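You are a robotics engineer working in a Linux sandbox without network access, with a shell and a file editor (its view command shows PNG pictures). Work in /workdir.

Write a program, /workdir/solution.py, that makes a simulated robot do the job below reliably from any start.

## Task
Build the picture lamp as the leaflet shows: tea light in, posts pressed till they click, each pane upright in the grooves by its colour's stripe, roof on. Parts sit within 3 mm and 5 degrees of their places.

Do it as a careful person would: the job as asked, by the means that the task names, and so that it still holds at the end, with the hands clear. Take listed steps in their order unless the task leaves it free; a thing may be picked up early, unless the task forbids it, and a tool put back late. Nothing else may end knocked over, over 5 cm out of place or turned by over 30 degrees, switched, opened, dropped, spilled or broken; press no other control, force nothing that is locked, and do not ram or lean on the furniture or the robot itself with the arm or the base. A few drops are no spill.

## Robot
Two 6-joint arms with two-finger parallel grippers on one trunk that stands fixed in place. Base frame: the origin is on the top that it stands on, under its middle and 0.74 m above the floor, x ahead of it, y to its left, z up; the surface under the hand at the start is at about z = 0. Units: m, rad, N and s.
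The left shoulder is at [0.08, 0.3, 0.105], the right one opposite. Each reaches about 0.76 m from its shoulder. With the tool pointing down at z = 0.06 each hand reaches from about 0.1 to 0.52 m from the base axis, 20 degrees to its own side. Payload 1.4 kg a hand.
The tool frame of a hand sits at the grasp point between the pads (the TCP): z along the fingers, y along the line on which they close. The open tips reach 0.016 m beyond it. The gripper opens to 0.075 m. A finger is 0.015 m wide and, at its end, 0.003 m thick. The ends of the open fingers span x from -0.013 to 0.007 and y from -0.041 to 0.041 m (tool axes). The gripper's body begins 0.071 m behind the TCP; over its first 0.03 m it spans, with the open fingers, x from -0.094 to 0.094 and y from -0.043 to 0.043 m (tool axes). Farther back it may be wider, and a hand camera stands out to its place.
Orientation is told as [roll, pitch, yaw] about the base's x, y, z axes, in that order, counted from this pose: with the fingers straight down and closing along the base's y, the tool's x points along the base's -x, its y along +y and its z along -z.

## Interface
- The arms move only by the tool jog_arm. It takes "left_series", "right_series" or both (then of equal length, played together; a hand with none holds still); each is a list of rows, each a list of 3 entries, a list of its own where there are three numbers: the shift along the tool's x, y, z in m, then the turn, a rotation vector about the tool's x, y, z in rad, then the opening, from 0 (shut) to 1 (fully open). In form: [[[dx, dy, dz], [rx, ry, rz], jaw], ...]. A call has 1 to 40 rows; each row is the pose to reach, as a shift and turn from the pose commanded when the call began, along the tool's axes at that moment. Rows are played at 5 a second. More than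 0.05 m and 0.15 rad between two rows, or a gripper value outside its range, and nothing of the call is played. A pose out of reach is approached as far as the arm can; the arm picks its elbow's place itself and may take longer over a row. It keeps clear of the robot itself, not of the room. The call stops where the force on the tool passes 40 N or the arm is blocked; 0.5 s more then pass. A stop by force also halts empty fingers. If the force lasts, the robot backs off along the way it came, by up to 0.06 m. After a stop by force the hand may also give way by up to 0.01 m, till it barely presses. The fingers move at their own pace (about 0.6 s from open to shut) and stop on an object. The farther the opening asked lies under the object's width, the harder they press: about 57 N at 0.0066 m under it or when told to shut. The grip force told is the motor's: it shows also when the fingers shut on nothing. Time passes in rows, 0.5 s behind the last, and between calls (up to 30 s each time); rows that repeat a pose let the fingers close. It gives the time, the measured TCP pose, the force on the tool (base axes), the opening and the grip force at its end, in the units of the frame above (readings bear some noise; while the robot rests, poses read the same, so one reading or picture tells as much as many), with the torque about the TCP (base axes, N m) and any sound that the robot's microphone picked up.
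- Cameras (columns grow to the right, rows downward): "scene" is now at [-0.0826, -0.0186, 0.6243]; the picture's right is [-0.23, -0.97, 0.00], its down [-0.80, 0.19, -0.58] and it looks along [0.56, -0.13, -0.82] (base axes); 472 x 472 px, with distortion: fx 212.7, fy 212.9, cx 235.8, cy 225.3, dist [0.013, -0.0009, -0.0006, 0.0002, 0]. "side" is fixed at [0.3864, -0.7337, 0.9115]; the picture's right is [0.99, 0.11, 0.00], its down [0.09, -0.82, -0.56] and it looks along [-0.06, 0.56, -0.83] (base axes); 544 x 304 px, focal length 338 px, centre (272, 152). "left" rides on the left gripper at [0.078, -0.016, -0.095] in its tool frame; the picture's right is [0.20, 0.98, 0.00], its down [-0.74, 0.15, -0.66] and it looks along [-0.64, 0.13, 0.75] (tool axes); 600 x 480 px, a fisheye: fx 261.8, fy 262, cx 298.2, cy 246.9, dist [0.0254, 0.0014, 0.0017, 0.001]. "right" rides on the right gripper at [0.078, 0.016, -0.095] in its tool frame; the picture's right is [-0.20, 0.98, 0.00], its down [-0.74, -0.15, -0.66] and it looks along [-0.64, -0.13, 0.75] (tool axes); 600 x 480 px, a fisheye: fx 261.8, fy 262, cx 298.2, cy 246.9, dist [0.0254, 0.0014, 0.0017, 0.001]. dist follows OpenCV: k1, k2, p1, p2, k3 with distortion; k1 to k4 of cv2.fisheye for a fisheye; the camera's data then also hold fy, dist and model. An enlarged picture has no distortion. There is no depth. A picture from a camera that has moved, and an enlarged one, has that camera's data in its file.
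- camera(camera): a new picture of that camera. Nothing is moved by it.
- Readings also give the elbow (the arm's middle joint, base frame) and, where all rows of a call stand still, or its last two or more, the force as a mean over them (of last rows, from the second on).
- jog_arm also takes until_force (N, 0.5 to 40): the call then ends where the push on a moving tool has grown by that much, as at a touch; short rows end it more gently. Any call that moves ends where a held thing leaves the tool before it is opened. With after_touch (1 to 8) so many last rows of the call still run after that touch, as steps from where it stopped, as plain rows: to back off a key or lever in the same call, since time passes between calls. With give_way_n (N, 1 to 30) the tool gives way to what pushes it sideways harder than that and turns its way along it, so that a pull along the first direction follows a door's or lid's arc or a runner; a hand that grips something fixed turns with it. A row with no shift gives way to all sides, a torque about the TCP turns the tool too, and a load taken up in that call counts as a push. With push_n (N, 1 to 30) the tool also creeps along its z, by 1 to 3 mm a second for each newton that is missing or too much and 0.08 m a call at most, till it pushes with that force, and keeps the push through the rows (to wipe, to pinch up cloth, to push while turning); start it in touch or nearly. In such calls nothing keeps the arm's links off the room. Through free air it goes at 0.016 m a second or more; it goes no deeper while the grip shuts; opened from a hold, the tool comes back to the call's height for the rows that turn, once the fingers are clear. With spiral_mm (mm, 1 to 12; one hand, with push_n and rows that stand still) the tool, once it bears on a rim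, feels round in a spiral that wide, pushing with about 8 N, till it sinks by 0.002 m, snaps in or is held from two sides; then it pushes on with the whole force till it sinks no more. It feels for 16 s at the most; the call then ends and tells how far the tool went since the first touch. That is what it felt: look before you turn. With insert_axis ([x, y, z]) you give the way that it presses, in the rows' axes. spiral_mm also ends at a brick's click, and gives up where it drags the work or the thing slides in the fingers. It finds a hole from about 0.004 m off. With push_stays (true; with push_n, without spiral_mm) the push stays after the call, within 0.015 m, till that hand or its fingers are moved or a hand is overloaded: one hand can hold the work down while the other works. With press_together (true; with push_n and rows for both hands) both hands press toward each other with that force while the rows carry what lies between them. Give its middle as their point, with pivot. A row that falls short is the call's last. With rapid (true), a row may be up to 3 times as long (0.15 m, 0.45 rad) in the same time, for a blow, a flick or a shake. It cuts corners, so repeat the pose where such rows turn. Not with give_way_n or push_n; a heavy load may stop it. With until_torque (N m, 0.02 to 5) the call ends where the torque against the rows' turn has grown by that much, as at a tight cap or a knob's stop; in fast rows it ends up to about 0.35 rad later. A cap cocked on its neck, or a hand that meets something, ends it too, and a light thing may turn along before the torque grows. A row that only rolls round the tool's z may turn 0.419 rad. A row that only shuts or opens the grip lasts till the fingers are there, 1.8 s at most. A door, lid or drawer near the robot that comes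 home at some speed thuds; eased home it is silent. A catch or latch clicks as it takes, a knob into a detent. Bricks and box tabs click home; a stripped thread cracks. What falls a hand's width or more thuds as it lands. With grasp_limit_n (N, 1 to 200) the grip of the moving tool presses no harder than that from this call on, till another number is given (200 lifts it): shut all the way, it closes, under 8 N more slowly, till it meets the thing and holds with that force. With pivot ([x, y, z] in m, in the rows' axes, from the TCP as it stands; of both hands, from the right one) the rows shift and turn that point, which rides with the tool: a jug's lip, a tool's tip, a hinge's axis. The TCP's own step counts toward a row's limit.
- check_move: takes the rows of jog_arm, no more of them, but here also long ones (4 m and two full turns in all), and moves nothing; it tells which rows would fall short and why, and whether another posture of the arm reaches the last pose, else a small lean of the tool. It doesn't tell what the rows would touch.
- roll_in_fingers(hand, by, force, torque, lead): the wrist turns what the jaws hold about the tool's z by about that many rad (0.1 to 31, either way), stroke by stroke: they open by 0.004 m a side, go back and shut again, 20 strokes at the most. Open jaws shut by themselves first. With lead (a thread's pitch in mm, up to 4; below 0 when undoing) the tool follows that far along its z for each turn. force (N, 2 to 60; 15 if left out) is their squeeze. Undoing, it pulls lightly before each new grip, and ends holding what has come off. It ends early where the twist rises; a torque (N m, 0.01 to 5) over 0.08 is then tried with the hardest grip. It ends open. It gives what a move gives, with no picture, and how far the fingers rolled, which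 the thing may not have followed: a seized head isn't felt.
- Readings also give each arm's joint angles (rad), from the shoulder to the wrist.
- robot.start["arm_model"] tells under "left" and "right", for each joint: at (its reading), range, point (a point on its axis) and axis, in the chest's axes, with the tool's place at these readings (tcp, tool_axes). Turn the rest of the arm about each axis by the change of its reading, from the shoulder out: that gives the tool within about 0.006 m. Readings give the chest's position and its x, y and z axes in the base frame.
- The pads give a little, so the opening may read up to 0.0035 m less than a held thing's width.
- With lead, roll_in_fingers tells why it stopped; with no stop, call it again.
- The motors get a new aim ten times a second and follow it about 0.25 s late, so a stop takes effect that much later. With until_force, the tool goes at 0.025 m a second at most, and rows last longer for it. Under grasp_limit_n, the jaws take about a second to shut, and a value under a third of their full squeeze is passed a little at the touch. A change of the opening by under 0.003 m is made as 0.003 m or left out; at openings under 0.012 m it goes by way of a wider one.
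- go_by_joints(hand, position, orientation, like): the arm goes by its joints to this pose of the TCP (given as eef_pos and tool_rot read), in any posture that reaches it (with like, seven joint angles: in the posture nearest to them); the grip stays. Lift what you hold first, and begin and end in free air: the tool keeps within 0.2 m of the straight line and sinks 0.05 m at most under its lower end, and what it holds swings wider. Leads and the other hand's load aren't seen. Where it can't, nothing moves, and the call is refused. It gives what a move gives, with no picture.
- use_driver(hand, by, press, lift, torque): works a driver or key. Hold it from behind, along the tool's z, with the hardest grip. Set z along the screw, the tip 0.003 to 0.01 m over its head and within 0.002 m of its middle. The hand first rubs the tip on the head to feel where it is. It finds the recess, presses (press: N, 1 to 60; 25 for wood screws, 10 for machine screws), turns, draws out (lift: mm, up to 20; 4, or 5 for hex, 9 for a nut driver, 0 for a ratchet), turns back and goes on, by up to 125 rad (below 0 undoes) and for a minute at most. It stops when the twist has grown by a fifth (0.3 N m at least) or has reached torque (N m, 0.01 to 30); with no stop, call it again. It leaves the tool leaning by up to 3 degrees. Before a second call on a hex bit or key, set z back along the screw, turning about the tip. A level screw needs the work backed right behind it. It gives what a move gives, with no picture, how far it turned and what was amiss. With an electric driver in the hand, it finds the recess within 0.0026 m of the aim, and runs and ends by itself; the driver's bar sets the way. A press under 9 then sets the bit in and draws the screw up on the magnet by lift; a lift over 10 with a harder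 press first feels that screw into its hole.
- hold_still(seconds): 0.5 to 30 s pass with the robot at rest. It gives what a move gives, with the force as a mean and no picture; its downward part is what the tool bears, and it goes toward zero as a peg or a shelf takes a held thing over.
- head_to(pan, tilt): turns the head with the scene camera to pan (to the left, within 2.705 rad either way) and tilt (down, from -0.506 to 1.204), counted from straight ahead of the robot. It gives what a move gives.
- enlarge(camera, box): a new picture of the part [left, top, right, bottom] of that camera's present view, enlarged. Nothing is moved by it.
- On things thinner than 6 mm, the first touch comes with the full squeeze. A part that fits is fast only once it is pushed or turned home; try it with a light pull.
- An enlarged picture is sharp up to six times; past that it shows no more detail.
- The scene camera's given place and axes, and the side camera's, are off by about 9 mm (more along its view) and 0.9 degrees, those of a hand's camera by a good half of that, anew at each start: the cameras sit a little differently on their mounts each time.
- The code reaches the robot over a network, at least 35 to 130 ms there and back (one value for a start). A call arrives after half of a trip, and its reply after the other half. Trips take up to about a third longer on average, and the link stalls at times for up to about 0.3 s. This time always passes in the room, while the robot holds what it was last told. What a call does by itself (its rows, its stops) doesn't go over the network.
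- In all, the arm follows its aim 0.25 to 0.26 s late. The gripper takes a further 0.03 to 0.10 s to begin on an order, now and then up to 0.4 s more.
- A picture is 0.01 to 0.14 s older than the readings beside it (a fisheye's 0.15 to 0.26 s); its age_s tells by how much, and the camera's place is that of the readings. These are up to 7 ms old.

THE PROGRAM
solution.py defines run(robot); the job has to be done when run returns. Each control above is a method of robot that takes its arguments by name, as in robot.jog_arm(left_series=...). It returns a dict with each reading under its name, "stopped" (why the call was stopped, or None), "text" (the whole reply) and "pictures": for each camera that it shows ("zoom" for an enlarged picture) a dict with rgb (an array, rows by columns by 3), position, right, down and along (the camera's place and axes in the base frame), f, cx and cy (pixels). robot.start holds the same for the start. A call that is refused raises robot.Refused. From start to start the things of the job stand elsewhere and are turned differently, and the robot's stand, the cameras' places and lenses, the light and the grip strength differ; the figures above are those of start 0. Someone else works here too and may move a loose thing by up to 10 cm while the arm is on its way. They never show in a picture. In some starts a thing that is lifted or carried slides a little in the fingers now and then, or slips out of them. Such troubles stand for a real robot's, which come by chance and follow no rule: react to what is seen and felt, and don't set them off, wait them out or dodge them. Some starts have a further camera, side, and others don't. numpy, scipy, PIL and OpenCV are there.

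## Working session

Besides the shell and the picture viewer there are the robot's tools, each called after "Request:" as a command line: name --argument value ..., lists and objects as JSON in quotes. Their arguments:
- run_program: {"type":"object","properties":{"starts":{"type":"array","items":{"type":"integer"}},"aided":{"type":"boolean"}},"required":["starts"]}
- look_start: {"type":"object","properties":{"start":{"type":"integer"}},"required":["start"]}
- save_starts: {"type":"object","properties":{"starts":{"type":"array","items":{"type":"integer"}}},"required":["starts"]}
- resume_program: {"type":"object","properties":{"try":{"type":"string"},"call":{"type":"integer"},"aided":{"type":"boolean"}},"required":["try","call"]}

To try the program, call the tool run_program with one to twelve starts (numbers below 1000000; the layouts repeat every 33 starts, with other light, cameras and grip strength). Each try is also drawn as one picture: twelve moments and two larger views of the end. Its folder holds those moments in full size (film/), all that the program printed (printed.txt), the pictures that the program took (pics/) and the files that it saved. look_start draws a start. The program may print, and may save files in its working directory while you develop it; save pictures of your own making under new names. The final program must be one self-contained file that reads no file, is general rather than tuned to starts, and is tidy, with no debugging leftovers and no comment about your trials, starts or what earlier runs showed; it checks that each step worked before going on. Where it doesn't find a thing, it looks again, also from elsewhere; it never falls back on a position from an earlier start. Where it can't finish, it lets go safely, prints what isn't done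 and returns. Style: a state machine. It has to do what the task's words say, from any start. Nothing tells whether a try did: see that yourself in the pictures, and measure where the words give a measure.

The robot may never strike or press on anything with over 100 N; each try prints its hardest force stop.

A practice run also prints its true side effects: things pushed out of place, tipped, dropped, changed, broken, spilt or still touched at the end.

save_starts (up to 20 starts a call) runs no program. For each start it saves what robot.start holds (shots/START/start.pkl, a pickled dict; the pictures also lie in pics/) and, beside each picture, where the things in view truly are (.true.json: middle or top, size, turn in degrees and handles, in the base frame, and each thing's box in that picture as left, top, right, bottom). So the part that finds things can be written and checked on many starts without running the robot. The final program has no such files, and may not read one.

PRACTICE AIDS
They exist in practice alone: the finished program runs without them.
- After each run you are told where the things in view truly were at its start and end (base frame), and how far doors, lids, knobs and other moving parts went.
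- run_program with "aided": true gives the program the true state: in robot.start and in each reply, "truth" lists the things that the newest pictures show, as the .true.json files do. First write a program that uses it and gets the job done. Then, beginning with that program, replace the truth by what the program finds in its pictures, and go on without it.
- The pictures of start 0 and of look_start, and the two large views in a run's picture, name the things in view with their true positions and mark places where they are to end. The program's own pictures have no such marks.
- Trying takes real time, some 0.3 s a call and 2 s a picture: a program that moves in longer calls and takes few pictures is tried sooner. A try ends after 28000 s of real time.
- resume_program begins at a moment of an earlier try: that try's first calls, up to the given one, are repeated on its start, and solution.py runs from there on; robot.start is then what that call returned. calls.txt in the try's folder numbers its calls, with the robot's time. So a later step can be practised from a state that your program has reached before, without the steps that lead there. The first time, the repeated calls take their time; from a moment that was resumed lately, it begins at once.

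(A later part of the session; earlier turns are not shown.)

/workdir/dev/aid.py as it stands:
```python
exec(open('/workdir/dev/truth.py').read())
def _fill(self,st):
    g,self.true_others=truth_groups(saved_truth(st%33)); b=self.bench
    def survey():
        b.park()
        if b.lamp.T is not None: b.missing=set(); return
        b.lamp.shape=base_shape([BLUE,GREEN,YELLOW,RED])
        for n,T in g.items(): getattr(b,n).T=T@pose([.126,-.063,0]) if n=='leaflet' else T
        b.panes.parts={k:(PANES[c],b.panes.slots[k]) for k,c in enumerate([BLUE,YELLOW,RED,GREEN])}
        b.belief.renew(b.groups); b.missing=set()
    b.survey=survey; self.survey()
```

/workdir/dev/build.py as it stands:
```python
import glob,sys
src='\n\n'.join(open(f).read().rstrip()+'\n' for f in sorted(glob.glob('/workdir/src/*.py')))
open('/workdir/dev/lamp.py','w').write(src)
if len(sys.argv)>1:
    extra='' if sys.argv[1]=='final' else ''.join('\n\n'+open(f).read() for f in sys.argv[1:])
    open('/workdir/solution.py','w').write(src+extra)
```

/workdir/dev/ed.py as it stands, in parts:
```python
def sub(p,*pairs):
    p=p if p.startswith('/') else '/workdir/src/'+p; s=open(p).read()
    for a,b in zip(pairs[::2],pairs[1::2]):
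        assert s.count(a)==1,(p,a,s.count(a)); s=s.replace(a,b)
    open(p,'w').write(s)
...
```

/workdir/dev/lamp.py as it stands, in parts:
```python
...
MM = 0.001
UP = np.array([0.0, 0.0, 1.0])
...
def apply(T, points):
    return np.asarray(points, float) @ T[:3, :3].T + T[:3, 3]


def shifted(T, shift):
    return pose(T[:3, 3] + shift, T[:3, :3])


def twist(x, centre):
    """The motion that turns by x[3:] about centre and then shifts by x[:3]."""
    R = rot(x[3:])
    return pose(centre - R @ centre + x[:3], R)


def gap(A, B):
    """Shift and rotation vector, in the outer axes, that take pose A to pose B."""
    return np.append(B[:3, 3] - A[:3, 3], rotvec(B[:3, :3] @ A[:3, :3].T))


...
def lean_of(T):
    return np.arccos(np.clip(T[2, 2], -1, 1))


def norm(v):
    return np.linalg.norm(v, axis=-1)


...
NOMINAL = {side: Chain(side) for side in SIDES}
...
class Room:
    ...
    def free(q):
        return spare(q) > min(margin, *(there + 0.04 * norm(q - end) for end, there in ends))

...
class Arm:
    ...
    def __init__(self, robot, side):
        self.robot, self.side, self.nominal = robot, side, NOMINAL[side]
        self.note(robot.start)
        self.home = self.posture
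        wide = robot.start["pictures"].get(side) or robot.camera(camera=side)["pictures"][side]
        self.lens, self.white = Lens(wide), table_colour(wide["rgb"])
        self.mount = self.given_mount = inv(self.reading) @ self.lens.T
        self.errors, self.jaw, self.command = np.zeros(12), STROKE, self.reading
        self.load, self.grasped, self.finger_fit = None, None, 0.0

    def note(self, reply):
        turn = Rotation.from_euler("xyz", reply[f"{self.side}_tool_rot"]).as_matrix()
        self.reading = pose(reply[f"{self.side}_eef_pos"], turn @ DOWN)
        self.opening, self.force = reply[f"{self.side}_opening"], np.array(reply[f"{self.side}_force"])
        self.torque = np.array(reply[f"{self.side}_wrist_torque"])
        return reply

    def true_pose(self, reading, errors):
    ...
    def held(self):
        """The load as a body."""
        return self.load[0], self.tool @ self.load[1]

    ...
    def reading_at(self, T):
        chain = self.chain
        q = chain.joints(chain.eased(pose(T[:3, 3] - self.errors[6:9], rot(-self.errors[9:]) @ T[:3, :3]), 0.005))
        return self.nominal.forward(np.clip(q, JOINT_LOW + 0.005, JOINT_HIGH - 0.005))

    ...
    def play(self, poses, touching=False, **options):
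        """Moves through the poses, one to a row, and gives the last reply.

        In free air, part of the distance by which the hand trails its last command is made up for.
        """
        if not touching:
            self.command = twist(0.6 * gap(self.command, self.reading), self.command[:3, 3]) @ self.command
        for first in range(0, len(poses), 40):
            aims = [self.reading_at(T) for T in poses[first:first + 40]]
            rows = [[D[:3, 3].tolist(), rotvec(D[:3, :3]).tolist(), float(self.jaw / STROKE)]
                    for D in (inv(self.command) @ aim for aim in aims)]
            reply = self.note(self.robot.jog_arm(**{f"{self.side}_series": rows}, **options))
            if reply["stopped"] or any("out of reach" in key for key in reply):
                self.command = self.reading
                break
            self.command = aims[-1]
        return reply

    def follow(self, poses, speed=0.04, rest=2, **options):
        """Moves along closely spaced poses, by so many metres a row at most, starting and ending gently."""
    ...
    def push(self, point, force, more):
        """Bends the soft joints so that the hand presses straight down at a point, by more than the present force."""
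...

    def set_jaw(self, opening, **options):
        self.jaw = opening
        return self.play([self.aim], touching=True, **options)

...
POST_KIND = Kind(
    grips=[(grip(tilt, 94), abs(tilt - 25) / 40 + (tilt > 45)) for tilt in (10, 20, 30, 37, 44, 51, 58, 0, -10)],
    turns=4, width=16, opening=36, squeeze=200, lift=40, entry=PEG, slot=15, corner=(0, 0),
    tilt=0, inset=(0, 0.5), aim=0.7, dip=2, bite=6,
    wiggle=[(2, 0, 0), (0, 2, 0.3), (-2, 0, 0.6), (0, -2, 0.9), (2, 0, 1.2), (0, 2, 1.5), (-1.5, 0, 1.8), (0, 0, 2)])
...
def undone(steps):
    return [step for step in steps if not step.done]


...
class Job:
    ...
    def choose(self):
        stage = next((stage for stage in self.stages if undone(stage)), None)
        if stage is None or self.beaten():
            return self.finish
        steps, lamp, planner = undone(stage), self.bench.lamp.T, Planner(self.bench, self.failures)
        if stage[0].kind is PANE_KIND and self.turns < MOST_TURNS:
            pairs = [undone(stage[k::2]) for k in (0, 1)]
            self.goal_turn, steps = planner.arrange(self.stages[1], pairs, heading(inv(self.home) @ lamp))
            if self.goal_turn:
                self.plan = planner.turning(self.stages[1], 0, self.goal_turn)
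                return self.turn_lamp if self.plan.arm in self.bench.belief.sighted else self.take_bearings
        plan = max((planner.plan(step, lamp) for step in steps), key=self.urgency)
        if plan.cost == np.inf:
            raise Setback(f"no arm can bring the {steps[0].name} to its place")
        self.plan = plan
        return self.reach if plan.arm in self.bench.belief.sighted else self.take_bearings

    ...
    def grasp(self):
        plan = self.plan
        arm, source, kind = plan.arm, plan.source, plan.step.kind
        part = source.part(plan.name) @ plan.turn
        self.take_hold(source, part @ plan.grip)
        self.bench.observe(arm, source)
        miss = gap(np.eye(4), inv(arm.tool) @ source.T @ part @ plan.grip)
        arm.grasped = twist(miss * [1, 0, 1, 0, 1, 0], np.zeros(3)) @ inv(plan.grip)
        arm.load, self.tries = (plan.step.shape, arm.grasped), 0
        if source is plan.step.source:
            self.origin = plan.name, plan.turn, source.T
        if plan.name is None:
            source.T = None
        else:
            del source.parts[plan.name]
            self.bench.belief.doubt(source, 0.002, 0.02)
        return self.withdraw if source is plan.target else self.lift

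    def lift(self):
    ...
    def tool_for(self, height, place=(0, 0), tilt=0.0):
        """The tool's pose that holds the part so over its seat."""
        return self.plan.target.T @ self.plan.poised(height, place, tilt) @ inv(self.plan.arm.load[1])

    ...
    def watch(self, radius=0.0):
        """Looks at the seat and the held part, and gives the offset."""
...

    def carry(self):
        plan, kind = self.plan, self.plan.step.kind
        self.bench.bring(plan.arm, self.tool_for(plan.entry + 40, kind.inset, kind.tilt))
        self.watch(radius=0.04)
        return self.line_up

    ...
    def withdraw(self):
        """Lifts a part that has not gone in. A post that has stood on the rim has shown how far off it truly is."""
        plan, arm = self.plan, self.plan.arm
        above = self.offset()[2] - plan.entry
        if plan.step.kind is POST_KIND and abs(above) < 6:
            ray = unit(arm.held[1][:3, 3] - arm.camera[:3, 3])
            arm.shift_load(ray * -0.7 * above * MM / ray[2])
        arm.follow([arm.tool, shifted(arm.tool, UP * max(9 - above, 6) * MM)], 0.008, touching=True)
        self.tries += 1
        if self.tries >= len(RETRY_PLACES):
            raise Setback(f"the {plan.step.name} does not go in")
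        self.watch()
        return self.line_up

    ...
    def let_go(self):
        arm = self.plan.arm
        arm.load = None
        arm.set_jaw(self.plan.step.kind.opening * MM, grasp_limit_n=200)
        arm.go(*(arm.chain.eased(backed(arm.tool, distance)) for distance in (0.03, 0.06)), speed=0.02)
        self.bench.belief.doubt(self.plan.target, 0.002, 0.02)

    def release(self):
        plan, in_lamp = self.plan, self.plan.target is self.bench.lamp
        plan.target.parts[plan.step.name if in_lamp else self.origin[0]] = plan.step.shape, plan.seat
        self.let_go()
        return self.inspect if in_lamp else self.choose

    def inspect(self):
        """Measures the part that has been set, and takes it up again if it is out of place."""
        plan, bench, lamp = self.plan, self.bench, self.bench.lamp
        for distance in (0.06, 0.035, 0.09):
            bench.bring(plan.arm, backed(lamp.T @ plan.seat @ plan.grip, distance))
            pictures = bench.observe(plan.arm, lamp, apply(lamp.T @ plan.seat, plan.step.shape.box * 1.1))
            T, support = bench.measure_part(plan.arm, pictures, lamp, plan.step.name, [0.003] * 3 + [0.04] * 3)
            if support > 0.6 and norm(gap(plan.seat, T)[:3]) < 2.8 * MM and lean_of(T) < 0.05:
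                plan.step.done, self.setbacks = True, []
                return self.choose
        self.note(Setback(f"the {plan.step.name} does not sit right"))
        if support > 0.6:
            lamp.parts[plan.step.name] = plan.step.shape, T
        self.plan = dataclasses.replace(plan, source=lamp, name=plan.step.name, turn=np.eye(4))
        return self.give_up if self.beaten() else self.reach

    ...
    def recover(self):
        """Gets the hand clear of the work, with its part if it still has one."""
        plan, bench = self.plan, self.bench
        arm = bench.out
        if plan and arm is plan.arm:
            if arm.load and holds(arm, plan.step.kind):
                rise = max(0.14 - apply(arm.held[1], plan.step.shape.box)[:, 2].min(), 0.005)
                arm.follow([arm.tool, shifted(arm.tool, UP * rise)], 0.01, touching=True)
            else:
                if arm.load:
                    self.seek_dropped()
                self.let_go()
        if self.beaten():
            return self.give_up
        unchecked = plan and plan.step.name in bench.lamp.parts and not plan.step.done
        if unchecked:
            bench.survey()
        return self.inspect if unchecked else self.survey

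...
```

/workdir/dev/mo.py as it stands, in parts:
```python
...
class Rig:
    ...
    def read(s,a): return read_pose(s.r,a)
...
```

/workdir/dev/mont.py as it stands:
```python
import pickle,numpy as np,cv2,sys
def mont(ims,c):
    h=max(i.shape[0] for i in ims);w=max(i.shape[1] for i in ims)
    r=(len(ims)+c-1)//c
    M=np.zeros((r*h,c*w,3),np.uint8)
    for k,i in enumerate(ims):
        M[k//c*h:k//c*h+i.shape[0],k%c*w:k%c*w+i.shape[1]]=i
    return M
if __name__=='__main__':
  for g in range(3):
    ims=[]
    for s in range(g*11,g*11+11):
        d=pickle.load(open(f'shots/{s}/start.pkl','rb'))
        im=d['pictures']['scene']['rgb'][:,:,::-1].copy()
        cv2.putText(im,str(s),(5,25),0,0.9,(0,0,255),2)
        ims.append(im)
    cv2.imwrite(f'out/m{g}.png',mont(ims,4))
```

```bash
cd /workdir && cat dev/ed.py && cat > /tmp/e.py <<'E'
exec(open('/workdir/dev/ed.py').read())
sub('g_arm', '''        self.robot, self.side, self.nominal = robot, side, NOMINAL[side]
''','''        self.robot, self.side, self.nominal, self.clicked = robot, side, NOMINAL[side], False
''','''        self.torque = np.array(reply[f"{self.side}_wrist_torque"])
''','''        self.torque = np.array(reply[f"{self.side}_wrist_torque"])
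        self.clicked |= any(sound in str(reply.get("heard")) for sound in ("snap", "click"))
''','''        for first in range(0, len(poses), 40):
            aims = [self.reading_at(T) for T in poses[first:first + 40]]
''','''        way = []
        for A, B in itertools.pairwise([self.command, *map(self.reading_at, poses)]):
            step = gap(A, B)
            count = int(max(norm(step[:3]) / 0.048, norm(step[3:]) / 0.145)) + 1
            way += [twist(step * (k + 1) / count, A[:3, 3]) @ A for k in range(count)]
        for first in range(0, len(way), 40):
            aims = way[first:first + 40]
''','''    def set_jaw(self''','''    def pull(self, rise):
        """Lifts the load a little; tells whether it comes free. One that is fast is eased back."""
        start = self.tool
        self.follow([start, shifted(start, UP * rise)], 0.008, touching=True)
        if self.force[2] > -9:
            return True
        self.follow([self.aim, start], 0.004, touching=True)
        return False

    def set_jaw(self''')
sub('l_job','''        arm.load, self.tries = (plan.step.shape, arm.grasped), 0
''','''        arm.load, arm.clicked, self.tries = (plan.step.shape, arm.grasped), False, 0
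''','''        return self.withdraw if source is plan.target else self.lift
''','''        if source is plan.target:
            return self.press_home if kind is POST_KIND else self.withdraw
        return self.lift
''','''        arm.follow([arm.tool, shifted(arm.tool, UP * max(9 - above, 6) * MM)], 0.008, touching=True)
''','''        if not self.draw_out(max(9 - above, 6) * MM):
            return self.release
''','''    def carry(self):
''','''    def draw_out(self, rise):
        """Lifts the part by stages; tells whether it comes free."""
        stages = int(rise / 0.025) + 1
        return not self.plan.arm.clicked and all(self.plan.arm.pull(rise / stages) for _ in range(stages))

    def carry(self):
''','''        plan = self.plan
        for force in range(0, 40, 4):
            reply = plan.arm.push((plan.target.T @ plan.seat)[:3, 3], force, 4)
            if reply.get("heard") or reply["stopped"]:
                break
        plan.arm.play([self.tool_for(0)] * 3, touching=True)
        return self.release if reply.get("heard") else self.withdraw
''','''        """Presses a post till it clicks. Without a click, it counts as home only if it holds against a pull."""
        plan, arm = self.plan, self.plan.arm
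        for force in range(0, 40, 4):
            if arm.clicked or arm.push((plan.target.T @ plan.seat)[:3, 3], force, 4)["stopped"]:
                break
        arm.follow([arm.aim, self.tool_for(0)], 0.015, touching=True)
        if not arm.clicked and self.watch()[2] < 3:
            arm.clicked = not arm.pull(0.007)
        return self.release if arm.clicked else self.withdraw
''','''        self.let_go()
        return self.inspect if in_lamp else self.choose
''','''        plan.step.done = plan.step.kind is POST_KIND and plan.arm.clicked
        self.let_go()
        return self.inspect if in_lamp and not plan.step.done else self.choose
''','''            if support > 0.6 and norm(gap(plan.seat, T)[:3]) < 2.8 * MM and lean_of(T) < 0.05:
                plan.step.done, self.setbacks = True, []
''','''            in_place = support > 0.6 and norm(gap(plan.seat, T)[:3]) < 2.8 * MM and lean_of(T) < 0.05
            if in_place and plan.step.kind is not POST_KIND:
                plan.step.done = True
''','''        stage = next((stage for stage in self.stages if undone(stage)), None)
''','''        if self.plan and self.plan.step.done and self.plan.name != "turn":
            self.setbacks = []
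        stage = next((stage for stage in self.stages if undone(stage)), None)
''','''                rise = max(0.14 - apply(arm.held[1], plan.step.shape.box)[:, 2].min(), 0.005)
                arm.follow([arm.tool, shifted(arm.tool, UP * rise)], 0.01, touching=True)
''','''                if not self.draw_out(max(0.14 - apply(arm.held[1], plan.step.shape.box)[:, 2].min(), 0.005)):
                    return self.release
''')
sub('l_job','''        if self.plan and self.plan.step.done and self.plan.name != "turn":
            self.setbacks = []
''','','''        plan.step.done = plan.step.kind is POST_KIND and plan.arm.clicked
        self.let_go()
''','''        if plan.step.kind is POST_KIND and plan.arm.clicked:
            plan.step.done, self.setbacks = True, []
        self.let_go()
''','''                plan.step.done = True
''','''                plan.step.done, self.setbacks = True, []
''')
E
python3 /tmp/e.py && python3 dev/build.py dev/hook.py && timeout 300 python3 dev/fake.py 5 | tail -3
```

```text
def sub(p,*pairs):
    p=p if p.startswith('/') else '/workdir/src/'+p; s=open(p).read()
    for a,b in zip(pairs[::2],pairs[1::2]):
        assert s.count(a)==1,(p,a,s.count(a)); s=s.replace(a,b)
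    open(p,'w').write(s)
def between(p,a,b,new):
    p=p if p.startswith('/') else '/workdir/src/'+p; s=open(p).read()
    assert s.count(a)==1,(p,a,s.count(a)); i=s.index(a); j=s.index(b,i+1) if b else len(s)
    open(p,'w').write(s[:i]+new+s[j:])Traceback (most recent call last):
  File "/tmp/e.py", line 2, in <module>
    sub('g_arm', '''        self.robot, self.side, self.nominal = robot, side, NOMINAL[side]
    ~~~^^^^^^^^^^^^^^^^^^^^^^^^^^^^^^^^^^^^^^^^^^^^^^^^^^^^^^^^^^^^^^^^^^^^^^^^^^^^^^^^^^^^^
    ''','''        self.robot, self.side, self.nominal, self.clicked = robot, side, NOMINAL[side], False
    ^^^^^^^^^^^^^^^^^^^^^^^^^^^^^^^^^^^^^^^^^^^^^^^^^^^^^^^^^^^^^^^^^^^^^^^^^^^^^^^^^^^^^^^^^^^^^^^^^^^^
    ...<20 lines>...
    
    
        def set_jaw(self''')
        ^^^^^^^^^^^^^^^^^^^^
  File "<string>", line 2, in sub
FileNotFoundError: [Errno 2] No such file or directory: '/workdir/src/g_arm'
```

```bash
cd /workdir && sed -i "s/sub('g_arm'/sub('g_arm.py'/; s/sub('l_job'/sub('l_job.py'/" /tmp/e.py && cat >> /tmp/e.py <<'E'
sub('l_job.py','''        stages = int(rise / 0.025) + 1
        return not self.plan.arm.clicked and all(self.plan.arm.pull(rise / stages) for _ in range(stages))
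''','''        stages = np.diff([0, *np.arange(0.008, rise - 0.004, 0.025), rise])
        return not self.plan.arm.clicked and all(map(self.plan.arm.pull, stages))
''')
E
python3 /tmp/e.py && python3 dev/build.py dev/hook.py && timeout 300 python3 dev/fake.py 5 | tail -3
```

```text
5 leaflet -7 prepare  5s
```

Request:
run_program --starts '[132,140,146,122,130,100]'

```text
start 132: the program ran to its end; ended at 772 s after 555 calls; force stops 0; side effects: none; picture: runs/030_start132/film.png
truly, at the start (base frame, m): picture lamp base middle [0.309, -0.168, 0.013], turned -65.0 degrees; electric tea light middle [0.244, -0.367, 0.018], turned 19.0 degrees; red picture pane middle [0.505, -0.401, 0.054], turned -81.0 degrees; blue picture pane middle [0.425, -0.414, 0.054], turned -81.0 degrees; green picture pane middle [0.549, -0.394, 0.054], turned -81.0 degrees; yellow picture pane middle [0.466, -0.407, 0.054], turned -81.0 degrees; picture lamp roof middle [0.277, 0.114, 0.028], turned -81.0 degrees; corner post middle [0.115, 0.044, 0.06], turned -52.0 degrees; corner post middle [0.142, 0.008, 0.06], turned -52.0 degrees; corner post middle [0.17, -0.027, 0.06], turned -52.0 degrees; corner post middle [0.197, -0.063, 0.06], turned -52.0 degrees; mug middle [0.22, 0.548, 0.048], turned 93.0 degrees; pane holder middle [0.486, -0.404, 0.012], turned -81.0 degrees; post holder middle [0.156, -0.01, 0.015], turned -52.0 degrees; picture lamp leaflet middle [0.64, -0.06, 0.133], turned -44.0 degrees
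truly, at the end (base frame, m): picture lamp base middle [0.308, -0.17, 0.013], turned -86.0 degrees; electric tea light middle [0.308, -0.171, 0.037], turned 58.0 degrees; red picture pane middle [0.26, -0.173, 0.068], turned 94.0 degrees; blue picture pane middle [0.312, -0.218, 0.068], turned 5.0 degrees; green picture pane middle [0.567, -0.424, 0.054], turned -85.0 degrees; yellow picture pane middle [0.304, -0.122, 0.068], turned 5.0 degrees; picture lamp roof middle [0.277, 0.114, 0.028], turned -81.0 degrees; corner post middle [0.264, -0.221, 0.064], turned -175.0 degrees; corner post middle [0.256, -0.126, 0.064], turned -86.0 degrees; corner post middle [0.359, -0.214, 0.064], turned -85.0 degrees; corner post middle [0.352, -0.118, 0.064], turned -86.0 degrees
DEV c310 the blue pane is not seen in the pane holder
DEV c386 the green pane is not seen in the pane holder
DEV c415 the green pane is not seen in the pane holder
DEV c445 the right arm fell short: stopped in row 6 (right hand): the force on the tool changed by as much as was asked; the commanded pose now lies on the row
DEV c503 no arm can bring the green pane to its place
DEV c513 no arm can bring the green pane to its place
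DEV c520 no arm can bring the green pane to its place
DEV c527 no arm can bring the green pane to its place
DEV c534 no arm can bring the green pane to its place
DEV c541 no arm can bring the green pane to its place
DEV c548 no arm can bring the green pane to its place
DEV c555 no arm can bring the green pane to its place
Not done: green pane, roof; no arm can bring the green pane to its place.

start 140: the program ran to its end; ended at 736 s after 636 calls; force stops 0; side effects: none; picture: runs/030_start140/film.png
truly, at the start (base frame, m): picture lamp base middle [0.462, -0.121, 0.013], turned 166.0 degrees; electric tea light middle [0.208, -0.071, 0.018], turned 149.0 degrees; red picture pane middle [0.232, -0.323, 0.054], turned -84.0 degrees; blue picture pane middle [0.151, -0.331, 0.054], turned -84.0 degrees; green picture pane middle [0.276, -0.319, 0.054], turned -84.0 degrees; yellow picture pane middle [0.193, -0.327, 0.054], turned -84.0 degrees; picture lamp roof middle [0.499, 0.156, 0.028], turned 6.0 degrees; corner post middle [0.219, 0.225, 0.06], turned -92.0 degrees; corner post middle [0.217, 0.18, 0.06], turned -92.0 degrees; corner post middle [0.215, 0.135, 0.06], turned -92.0 degrees; corner post middle [0.214, 0.09, 0.06], turned -92.0 degrees; pane holder middle [0.212, -0.325, 0.012], turned -84.0 degrees; post holder middle [0.216, 0.157, 0.015], turned -92.0 degrees; picture lamp leaflet middle [0.688, -0.107, 0.133], turned -95.0 degrees; snake plant middle [0.629, -0.655, 0.25], turned -75.0 degrees; mug middle [0.76, 0.558, 0.048], turned 45.0 degrees
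truly, at the end (base frame, m): picture lamp base middle [0.475, -0.106, 0.013], turned -167.0 degrees; electric tea light middle [0.475, -0.106, 0.037], turned 148.0 degrees; red picture pane middle [0.464, -0.059, 0.068], turned 12.0 degrees; blue picture pane middle [0.428, -0.117, 0.068], turned -77.0 degrees; green picture pane middle [0.486, -0.152, 0.068], turned 13.0 degrees; yellow picture pane middle [0.522, -0.095, 0.068], turned -77.0 degrees; picture lamp roof middle [0.475, -0.105, 0.138], turned 12.0 degrees; corner post middle [0.438, -0.163, 0.064], turned -168.0 degrees; corner post middle [0.511, -0.048, 0.064], turned -168.0 degrees; corner post middle [0.532, -0.142, 0.064], turned -168.0 degrees; corner post middle [0.417, -0.069, 0.064], turned -78.0 degrees
The lamp is built.

start 146: the program ran to its end; ended at 572 s after 535 calls; force stops 0; side effects: none; picture: runs/030_start146/film.png
truly, at the start (base frame, m): picture lamp base middle [0.383, -0.001, 0.013], turned 126.0 degrees; electric tea light middle [0.257, 0.15, 0.018], turned -98.0 degrees; red picture pane middle [0.204, -0.14, 0.054], turned -157.0 degrees; blue picture pane middle [0.172, -0.065, 0.054], turned -157.0 degrees; green picture pane middle [0.221, -0.181, 0.054], turned -157.0 degrees; yellow picture pane middle [0.188, -0.103, 0.054], turned -157.0 degrees; picture lamp roof middle [0.556, 0.185, 0.028], turned -69.0 degrees; corner post middle [0.496, 0.319, 0.06], turned -167.0 degrees; corner post middle [0.453, 0.309, 0.06], turned -167.0 degrees; corner post middle [0.409, 0.298, 0.06], turned -167.0 degrees; corner post middle [0.365, 0.288, 0.06], turned -167.0 degrees; post holder middle [0.431, 0.303, 0.015], turned -167.0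 degrees; snake plant middle [0.102, -0.557, 0.25], turned -119.0 degrees; pane holder middle [0.196, -0.122, 0.012], turned -157.0 degrees; picture lamp leaflet middle [0.506, -0.179, 0.133], turned -139.0 degrees
truly, at the end (base frame, m): picture lamp base middle [0.381, 0.003, 0.013], turned 108.0 degrees; electric tea light middle [0.381, 0.003, 0.037], turned -119.0 degrees; red picture pane middle [0.427, 0.018, 0.068], turned -72.0 degrees; blue picture pane middle [0.367, 0.049, 0.068], turned -162.0 degrees; green picture pane middle [0.335, -0.011, 0.068], turned -72.0 degrees; yellow picture pane middle [0.397, -0.042, 0.068], turned -162.0 degrees; picture lamp roof middle [0.382, 0.003, 0.138], turned -162.0 degrees; corner post middle [0.442, -0.027, 0.064], turned 108.0 degrees; corner post middle [0.35, -0.057, 0.064], turned 108.0 degrees; corner post middle [0.412, 0.064, 0.064], turned 108.0 degrees; corner post middle [0.321, 0.034, 0.064], turned 108.0 degrees; picture lamp leaflet middle [0.506, -0.179, 0.133], turned -139.0 degrees; post holder middle [0.432, 0.304, 0.015], turned -166.0 degrees
The lamp is built.

start 122: the program ran to its end; ended at 518 s after 497 calls; force stops 0; side effects: none; picture: runs/030_start122/film.png
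truly, at the start (base frame, m): picture lamp base middle [0.266, 0.26, 0.013], turned -150.0 degrees; electric tea light middle [0.117, 0.166, 0.018], turned 84.0 degrees; red picture pane middle [0.371, 0.031, 0.054], turned -81.0 degrees; blue picture pane middle [0.291, 0.019, 0.054], turned -81.0 degrees; green picture pane middle [0.416, 0.037, 0.054], turned -81.0 degrees; yellow picture pane middle [0.332, 0.025, 0.054], turned -81.0 degrees; picture lamp roof middle [0.341, 0.501, 0.028], turned 170.0 degrees; corner post middle [0.129, 0.561, 0.06], turned -72.0 degrees; corner post middle [0.143, 0.518, 0.06], turned -72.0 degrees; corner post middle [0.157, 0.476, 0.06], turned -72.0 degrees; corner post middle [0.171, 0.433, 0.06], turned -72.0 degrees; picture lamp leaflet middle [0.565, 0.185, 0.133], turned -94.0 degrees; snake plant middle [0.567, -0.363, 0.25], turned -73.0 degrees; pane holder middle [0.352, 0.028, 0.012], turned -81.0 degrees; post holder middle [0.15, 0.497, 0.015], turned -72.0 degrees
truly, at the end (base frame, m): picture lamp base middle [0.266, 0.26, 0.013], turned -150.0 degrees; electric tea light middle [0.266, 0.259, 0.037], turned 90.0 degrees; red picture pane middle [0.242, 0.301, 0.068], turned 30.0 degrees; blue picture pane middle [0.224, 0.236, 0.068], turned -60.0 degrees; green picture pane middle [0.29, 0.219, 0.068], turned 30.0 degrees; yellow picture pane middle [0.307, 0.284, 0.068], turned -60.0 degrees; picture lamp roof middle [0.266, 0.259, 0.138], turned 120.0 degrees; corner post middle [0.283, 0.325, 0.064], turned -150.0 degrees; corner post middle [0.248, 0.194, 0.064], turned 120.0 degrees; corner post middle [0.2, 0.277, 0.064], turned -60.0 degrees; corner post middle [0.331, 0.242, 0.064],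 turned -60.0 degrees; picture lamp leaflet middle [0.565, 0.185, 0.133], turned -94.0 degrees
The lamp is built.

start 130: the program ran to its end; ended at 519 s after 468 calls; force stops 0; side effects: none; picture: runs/030_start130/film.png
truly, at the start (base frame, m): picture lamp base middle [0.437, -0.217, 0.013], turned 37.0 degrees; electric tea light middle [0.144, -0.216, 0.018], turned -71.0 degrees; red picture pane middle [0.389, -0.439, 0.054], turned -98.0 degrees; blue picture pane middle [0.308, -0.428, 0.054], turned -98.0 degrees; green picture pane middle [0.433, -0.444, 0.054], turned -98.0 degrees; yellow picture pane middle [0.35, -0.433, 0.054], turned -98.0 degrees; picture lamp roof middle [0.447, 0.022, 0.028], turned -151.0 degrees; corner post middle [0.143, 0.051, 0.06], turned -53.0 degrees; corner post middle [0.17, 0.015, 0.06], turned -53.0 degrees; corner post middle [0.198, -0.021, 0.06], turned -53.0 degrees; corner post middle [0.225, -0.056, 0.06], turned -53.0 degrees; pane holder middle [0.369, -0.436, 0.012], turned -98.0 degrees; mug middle [0.691, 0.482, 0.048], turned 53.0 degrees; post holder middle [0.184, -0.003, 0.015], turned -53.0 degrees
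truly, at the end (base frame, m): picture lamp base middle [0.437, -0.217, 0.013], turned 37.0 degrees; electric tea light middle [0.437, -0.218, 0.037], turned -58.0 degrees; red picture pane middle [0.466, -0.255, 0.068], turned 37.0 degrees; blue picture pane middle [0.475, -0.188, 0.068], turned -53.0 degrees; green picture pane middle [0.408, -0.178, 0.068], turned 37.0 degrees; yellow picture pane middle [0.399, -0.245, 0.068], turned -53.0 degrees; picture lamp roof middle [0.437, -0.217, 0.138], turned -143.0 degrees; corner post middle [0.37, -0.207, 0.064], turned -54.0 degrees; corner post middle [0.427, -0.284, 0.064], turned -53.0 degrees; corner post middle [0.447, -0.15, 0.064], turned -53.0 degrees; corner post middle [0.504, -0.227, 0.064], turned -53.0 degrees; pane holder middle [0.369, -0.436, 0.012], turned -98.0 degrees
The lamp is built.

start 100: the program ran to its end; ended at 1020 s after 893 calls; force stops 0; side effects: gr pane yellow is still touched; picture: runs/030_start100/film.png
truly, at the start (base frame, m): picture lamp base middle [0.358, 0.041, 0.013], turned 138.0 degrees; electric tea light middle [0.097, 0.115, 0.018], turned 156.0 degrees; red picture pane middle [0.238, -0.123, 0.054], turned -145.0 degrees; blue picture pane middle [0.192, -0.056, 0.054], turned -145.0 degrees; green picture pane middle [0.264, -0.16, 0.054], turned -145.0 degrees; yellow picture pane middle [0.216, -0.091, 0.054], turned -145.0 degrees; picture lamp roof middle [0.505, 0.203, 0.028], turned -172.0 degrees; corner post middle [0.382, 0.416, 0.06], turned -108.0 degrees; corner post middle [0.368, 0.373, 0.06], turned -108.0 degrees; corner post middle [0.354, 0.331, 0.06], turned -108.0 degrees; corner post middle [0.341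, 0.288, 0.06], turned -108.0 degrees; post holder middle [0.361, 0.352, 0.015], turned -108.0 degrees; pane holder middle [0.227, -0.107, 0.012], turned -145.0 degrees; picture lamp leaflet middle [0.558, -0.173, 0.133], turned -133.0 degrees; snake plant middle [0.176, -0.595, 0.25], turned -112.0 degrees
truly, at the end (base frame, m): picture lamp base middle [0.358, 0.041, 0.013], turned 138.0 degrees; electric tea light middle [0.357, 0.041, 0.037], turned 107.0 degrees; red picture pane middle [0.233, -0.145, 0.054], turned -153.0 degrees; blue picture pane middle [0.322, 0.073, 0.068], turned -132.0 degrees; green picture pane middle [0.253, -0.18, 0.054], turned -153.0 degrees; yellow picture pane middle [0.245, -0.112, 0.205], turned -21.0 degrees; picture lamp roof middle [0.505, 0.203, 0.028], turned -172.0 degrees; corner post middle [0.29, 0.037, 0.064], turned -132.0 degrees; corner post middle [0.354, 0.108, 0.064], turned -132.0 degrees; corner post middle [0.362, -0.027, 0.064], turned -132.0 degrees; corner post middle [0.426, 0.045, 0.064], turned -131.0 degrees; pane holder middle [0.223, -0.124, 0.012], turned -153.0 degrees; picture lamp leaflet middle [0.558, -0.173, 0.133], turned -133.0 degrees; post holder middle [0.362, 0.352, 0.015], turned -108.0 degrees
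DEV c510 the yellow pane does not go in
DEV c801 the yellow pane does not go in
DEV c811 the right arm fell short: out of reach
DEV c824 the right arm fell short: out of reach
DEV c837 the right arm fell short: out of reach
DEV c850 the right arm fell short: out of reach
DEV c863 the right arm fell short: out of reach
DEV c876 the right arm fell short: out of reach
DEV c881 the right arm fell short: out of reach
DEV c886 the right arm fell short: out of reach
DEV c890 there is no room for the yellow pane
DEV c891 there is no room for the yellow pane
DEV c892 there is no room for the yellow pane
DEV c893 there is no room for the yellow pane
Not done: red pane, green pane, yellow pane, roof; the yellow pane does not go in.
```

```bash
cd /workdir; grep -v "   jog" runs/030_start132/trace.txt | cut -c1-210 | awk '{ if (($2>="c303" && $2<="c311") || ($2>="c380" && $2<="c387") || ($2>="c409" && $2<="c416")|| ($2>="c436" && $2<="c447")) print }' | grep -v "find pic"
```

```text
  309 c305    fit 170 sup 0.88/2123 [ -0.1   0.5   0.0 |  0.0  0.2  0.1] sd [0.  0.  0.1] [0.93, 0.75, 0.94, 0.84, 0.9]
  309 c305    kf right base chi 0.4 off [ 0.3  0.1 -0.4 -1.  -1.3  0.2] slop [  0.4  -0.6  -0.2 | -0.2 -0.5 -0.0] at [ 307.3 -161.7] -154.3
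  309 c305    fit 171 sup 0.95/128 [  0.9   0.7  -0.6 |  0.3 -0.7  0.1] sd [3.  1.4 1.4] 
  309 c305 part base yellow pane 0.95 [ -1.1  -0.3  -0.6 |  0.0  0.8  0.1]
  309 c305 == choose
  309 c305 == reach blue pane right tilt 30 z 80 cost 0.12
  316 c307    fit 172 sup 0.67/676 [  0.5   1.0  -1.1 |  0.2  2.1 -0.6] sd [0.1 0.1 0.2] [0.73, 0.27, 0.87, 0.85]
  316 c307    fit 173 sup 0.83/163 [ -0.1  -0.7  -1.0 | -0.2 -1.6  0.4] sd [0.1 0.2 0.3] 
  316 c307    kf right pane holder chi 1.6 off [ 0.4  0.1 -0.3 -1.  -1.3  0.3] slop [  0.0   0.4   1.4 | -0.1 -0.5  0.0] at [ 485.1 -397.8] 99.4
  318 c310    fit 174 sup 0.85/247 [ -0.3   0.3  -0.6 | -0.2  0.1  0.0] sd [0.  0.1 0.1] 
  318 c310    kf right pane holder chi 0.9 off [ 0.4  0.1 -0.3 -1.  -1.3  0.3] slop [  0.2  -0.0   1.6 |  0.1 -0.4 -0.0] at [ 485.1 -397.5] 99.5
  318 c310    fit 175 sup 0.26/306 [  1.0  -0.3   0.1 |  0.5 -1.3  0.2] sd [0.4 3.8 1.7] 
  318 c310 part pane holder 3 0.26 [ -0.4  -1.0   0.1 | -1.4 -0.3  0.2]
  318 c310 !! SETBACK Setback('the blue pane is not seen in the pane holder')
  318 c310 == recover
  412 c381    fit 214 sup 0.82/1079 [  0.4   0.4  -0.3 |  0.0  0.1  1.1] sd [0.  0.  0.1] [1.0, 0.55, 0.9, 0.73, 1.0, 0.74, 0.99, 0.92]
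  412 c381    fit 215 sup 0.81/613 [  0.0   0.1  -0.2 |  0.1  0.0 -0.0] sd [0.1 0.1 0.2] [0.99, 0.89, 0.69, 1.0, 0.74]
  412 c381    kf right base chi 13.9 off [ 0.4 -0.  -0.4 -0.9 -1.3  0.3] slop [  1.6   0.4   1.4 | -0.0 -0.4 -0.3] at [ 306.1 -162.8] -175.2
  412 c381 == choose
  412 c381 == reach green pane right tilt 40 z 64 cost 2.24
  417 c383    fit 216 sup 0.55/555 [  0.5   0.5   0.8 |  0.7  0.5 -0.2] sd [0.1 0.2 0.3] [0.73, 0.15, 0.68]
  417 c383    fit 217 sup 0.93/227 [ -1.4  -1.5  -1.4 | -0.4 -0.6  0.2] sd [0.1 0.2 0.2] 
  417 c383    kf right pane holder chi 0.4 off [ 0.4 -0.  -0.4 -0.9 -1.3  0.3] slop [  0.3  -0.2   0.7 | -0.2 -0.0 -0.1] at [ 485.  -397.1] 99.5
  420 c386    fit 218 sup 0.98/292 [ -0.5  -0.9  -1.7 |  0.0  0.3 -0.3] sd [0.  0.1 0.1] 
  420 c386    kf right pane holder chi 4.7 off [ 0.4 -0.1 -0.3 -0.9 -1.3  0.3] slop [  0.2   0.4   2.1 | -0.2 -0.2 -0.1] at [ 485.  -397.7] 99.3
  420 c386    fit 219 sup 0.38/268 [  1.0  -0.1   0.1 |  1.3  2.0 -1.2] sd [0.2 5.1 1.4] 
  420 c386 part pane holder 0 0.38 [ -0.3  -0.9   0.1 |  1.8 -1.6 -1.2]
  420 c386 !! SETBACK Setback('the green pane is not seen in the pane holder')
  420 c386 == recover
  468 c410 == choose
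  468 c410 == reach green pane right tilt 40 z 64 cost 2.54
  488 c412    fit 220 sup 0.62/575 [  3.7  -0.3   2.3 | -0.0 -0.9  8.2] sd [0.1 0.2 0.2] [0.91, 0.61, 0.17]
  488 c412    fit 221 sup 0.96/212 [ -0.0  -0.4  -0.7 |  0.0  0.7 -0.2] sd [0.1 0.2 0.2] 
  488 c412    kf right pane holder chi 2.0 off [ 0.4 -0.1 -0.3 -0.9 -1.3  0.3] slop [  0.2   0.3   0.7 | -0.2 -0.1 -0.0] at [ 485.7 -395.4] 99.6
  491 c415    fit 222 sup 0.96/294 [ -0.8  -3.3  -2.0 | -0.0  0.2 -0.6] sd [0.  0.1 0.1] 
  491 c415    kf right pane holder chi 19.7 off [ 0.5 -0.2 -0.2 -0.9 -1.3  0.4] slop [  0.4   2.2   2.3 | -0.1 -0.2 -0.0] at [ 485.4 -396.7] 99.2
  491 c415    fit 223 sup 0.38/258 [  0.3  -0.1   0.1 |  0.7  1.2 -1.8] sd [0.5 5.9 1.9] 
  491 c415 part pane holder 0 0.38 [ -0.1  -0.2   0.1 |  1.1 -0.9 -1.8]
  491 c415 !! SETBACK Setback('the green pane is not seen in the pane holder')
  491 c415 == recover
  539 c439 == choose
  539 c439 == reach green pane right tilt 40 z 64 cost 2.54
  559 c441    fit 224 sup 0.63/575 [  3.9  -2.6   2.7 |  0.1 -0.9  8.4] sd [0.1 0.2 0.2] [0.89, 0.62, 0.24]
  559 c441    fit 225 sup 0.92/213 [  0.0  -0.4  -0.6 | -0.1  0.6 -0.3] sd [0.1 0.2 0.2] 
  559 c441    kf right pane holder chi 3.1 off [ 0.5 -0.2 -0.2 -0.9 -1.3  0.4] slop [  0.4   1.8   0.5 | -0.1 -0.1 -0.0] at [ 486.5 -394.2] 99.6
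  561 c444    fit 226 sup 0.90/295 [ -0.7  -3.2  -2.2 |  0.0  0.3 -0.9] sd [0.  0.1 0.1] 
  561 c444    kf right pane holder chi 20.6 off [ 0.6 -0.3 -0.1 -0.9 -1.3  0.5] slop [  0.3   3.4   2.4 | -0.1 -0.3  0.2] at [ 486.2 -395.5] 99.1
  561 c444    fit 227 sup 0.41/254 [  0.1  -0.1   0.0 |  0.8  1.5 -1.8] sd [0.4 4.9 1.7] 
  561 c444 part pane holder 0 0.41 [ -0.1  -0.1   0.0 |  1.3 -1.0 -1.8]
  561 c444 == grasp
  564 c445 !! SETBACK Setback("the right arm fell short: stopped in row 6 (right hand): the force on the tool changed by as much as was asked; the commanded pose now lies on the row's line, as far along as the 
  564 c445 == recover
  567 c447 == survey
```

```bash
cd /workdir && cat dev/fits.py && python3 dev/fits.py 030_start132 1 175 219 227
```

```text
import sys,glob,cv2; sys.path.insert(0,'/workdir/dev')
from mont import mont
run=sorted(glob.glob(f'/workdir/runs/{sys.argv[1]}') or glob.glob(f'/workdir/runs/{sys.argv[1]}*'))[-1]
ims=[]
for a in sys.argv[3:]:
    f=f'{run}/fits/{int(a):03d}.jpg' if a.isdigit() else glob.glob(f'{run}/pics/{int(a[1:]):03d}*.png')[0]
    ims.append(cv2.imread(f))
cv2.imwrite('/workdir/out/a.png',mont(ims,int(sys.argv[2])))
```

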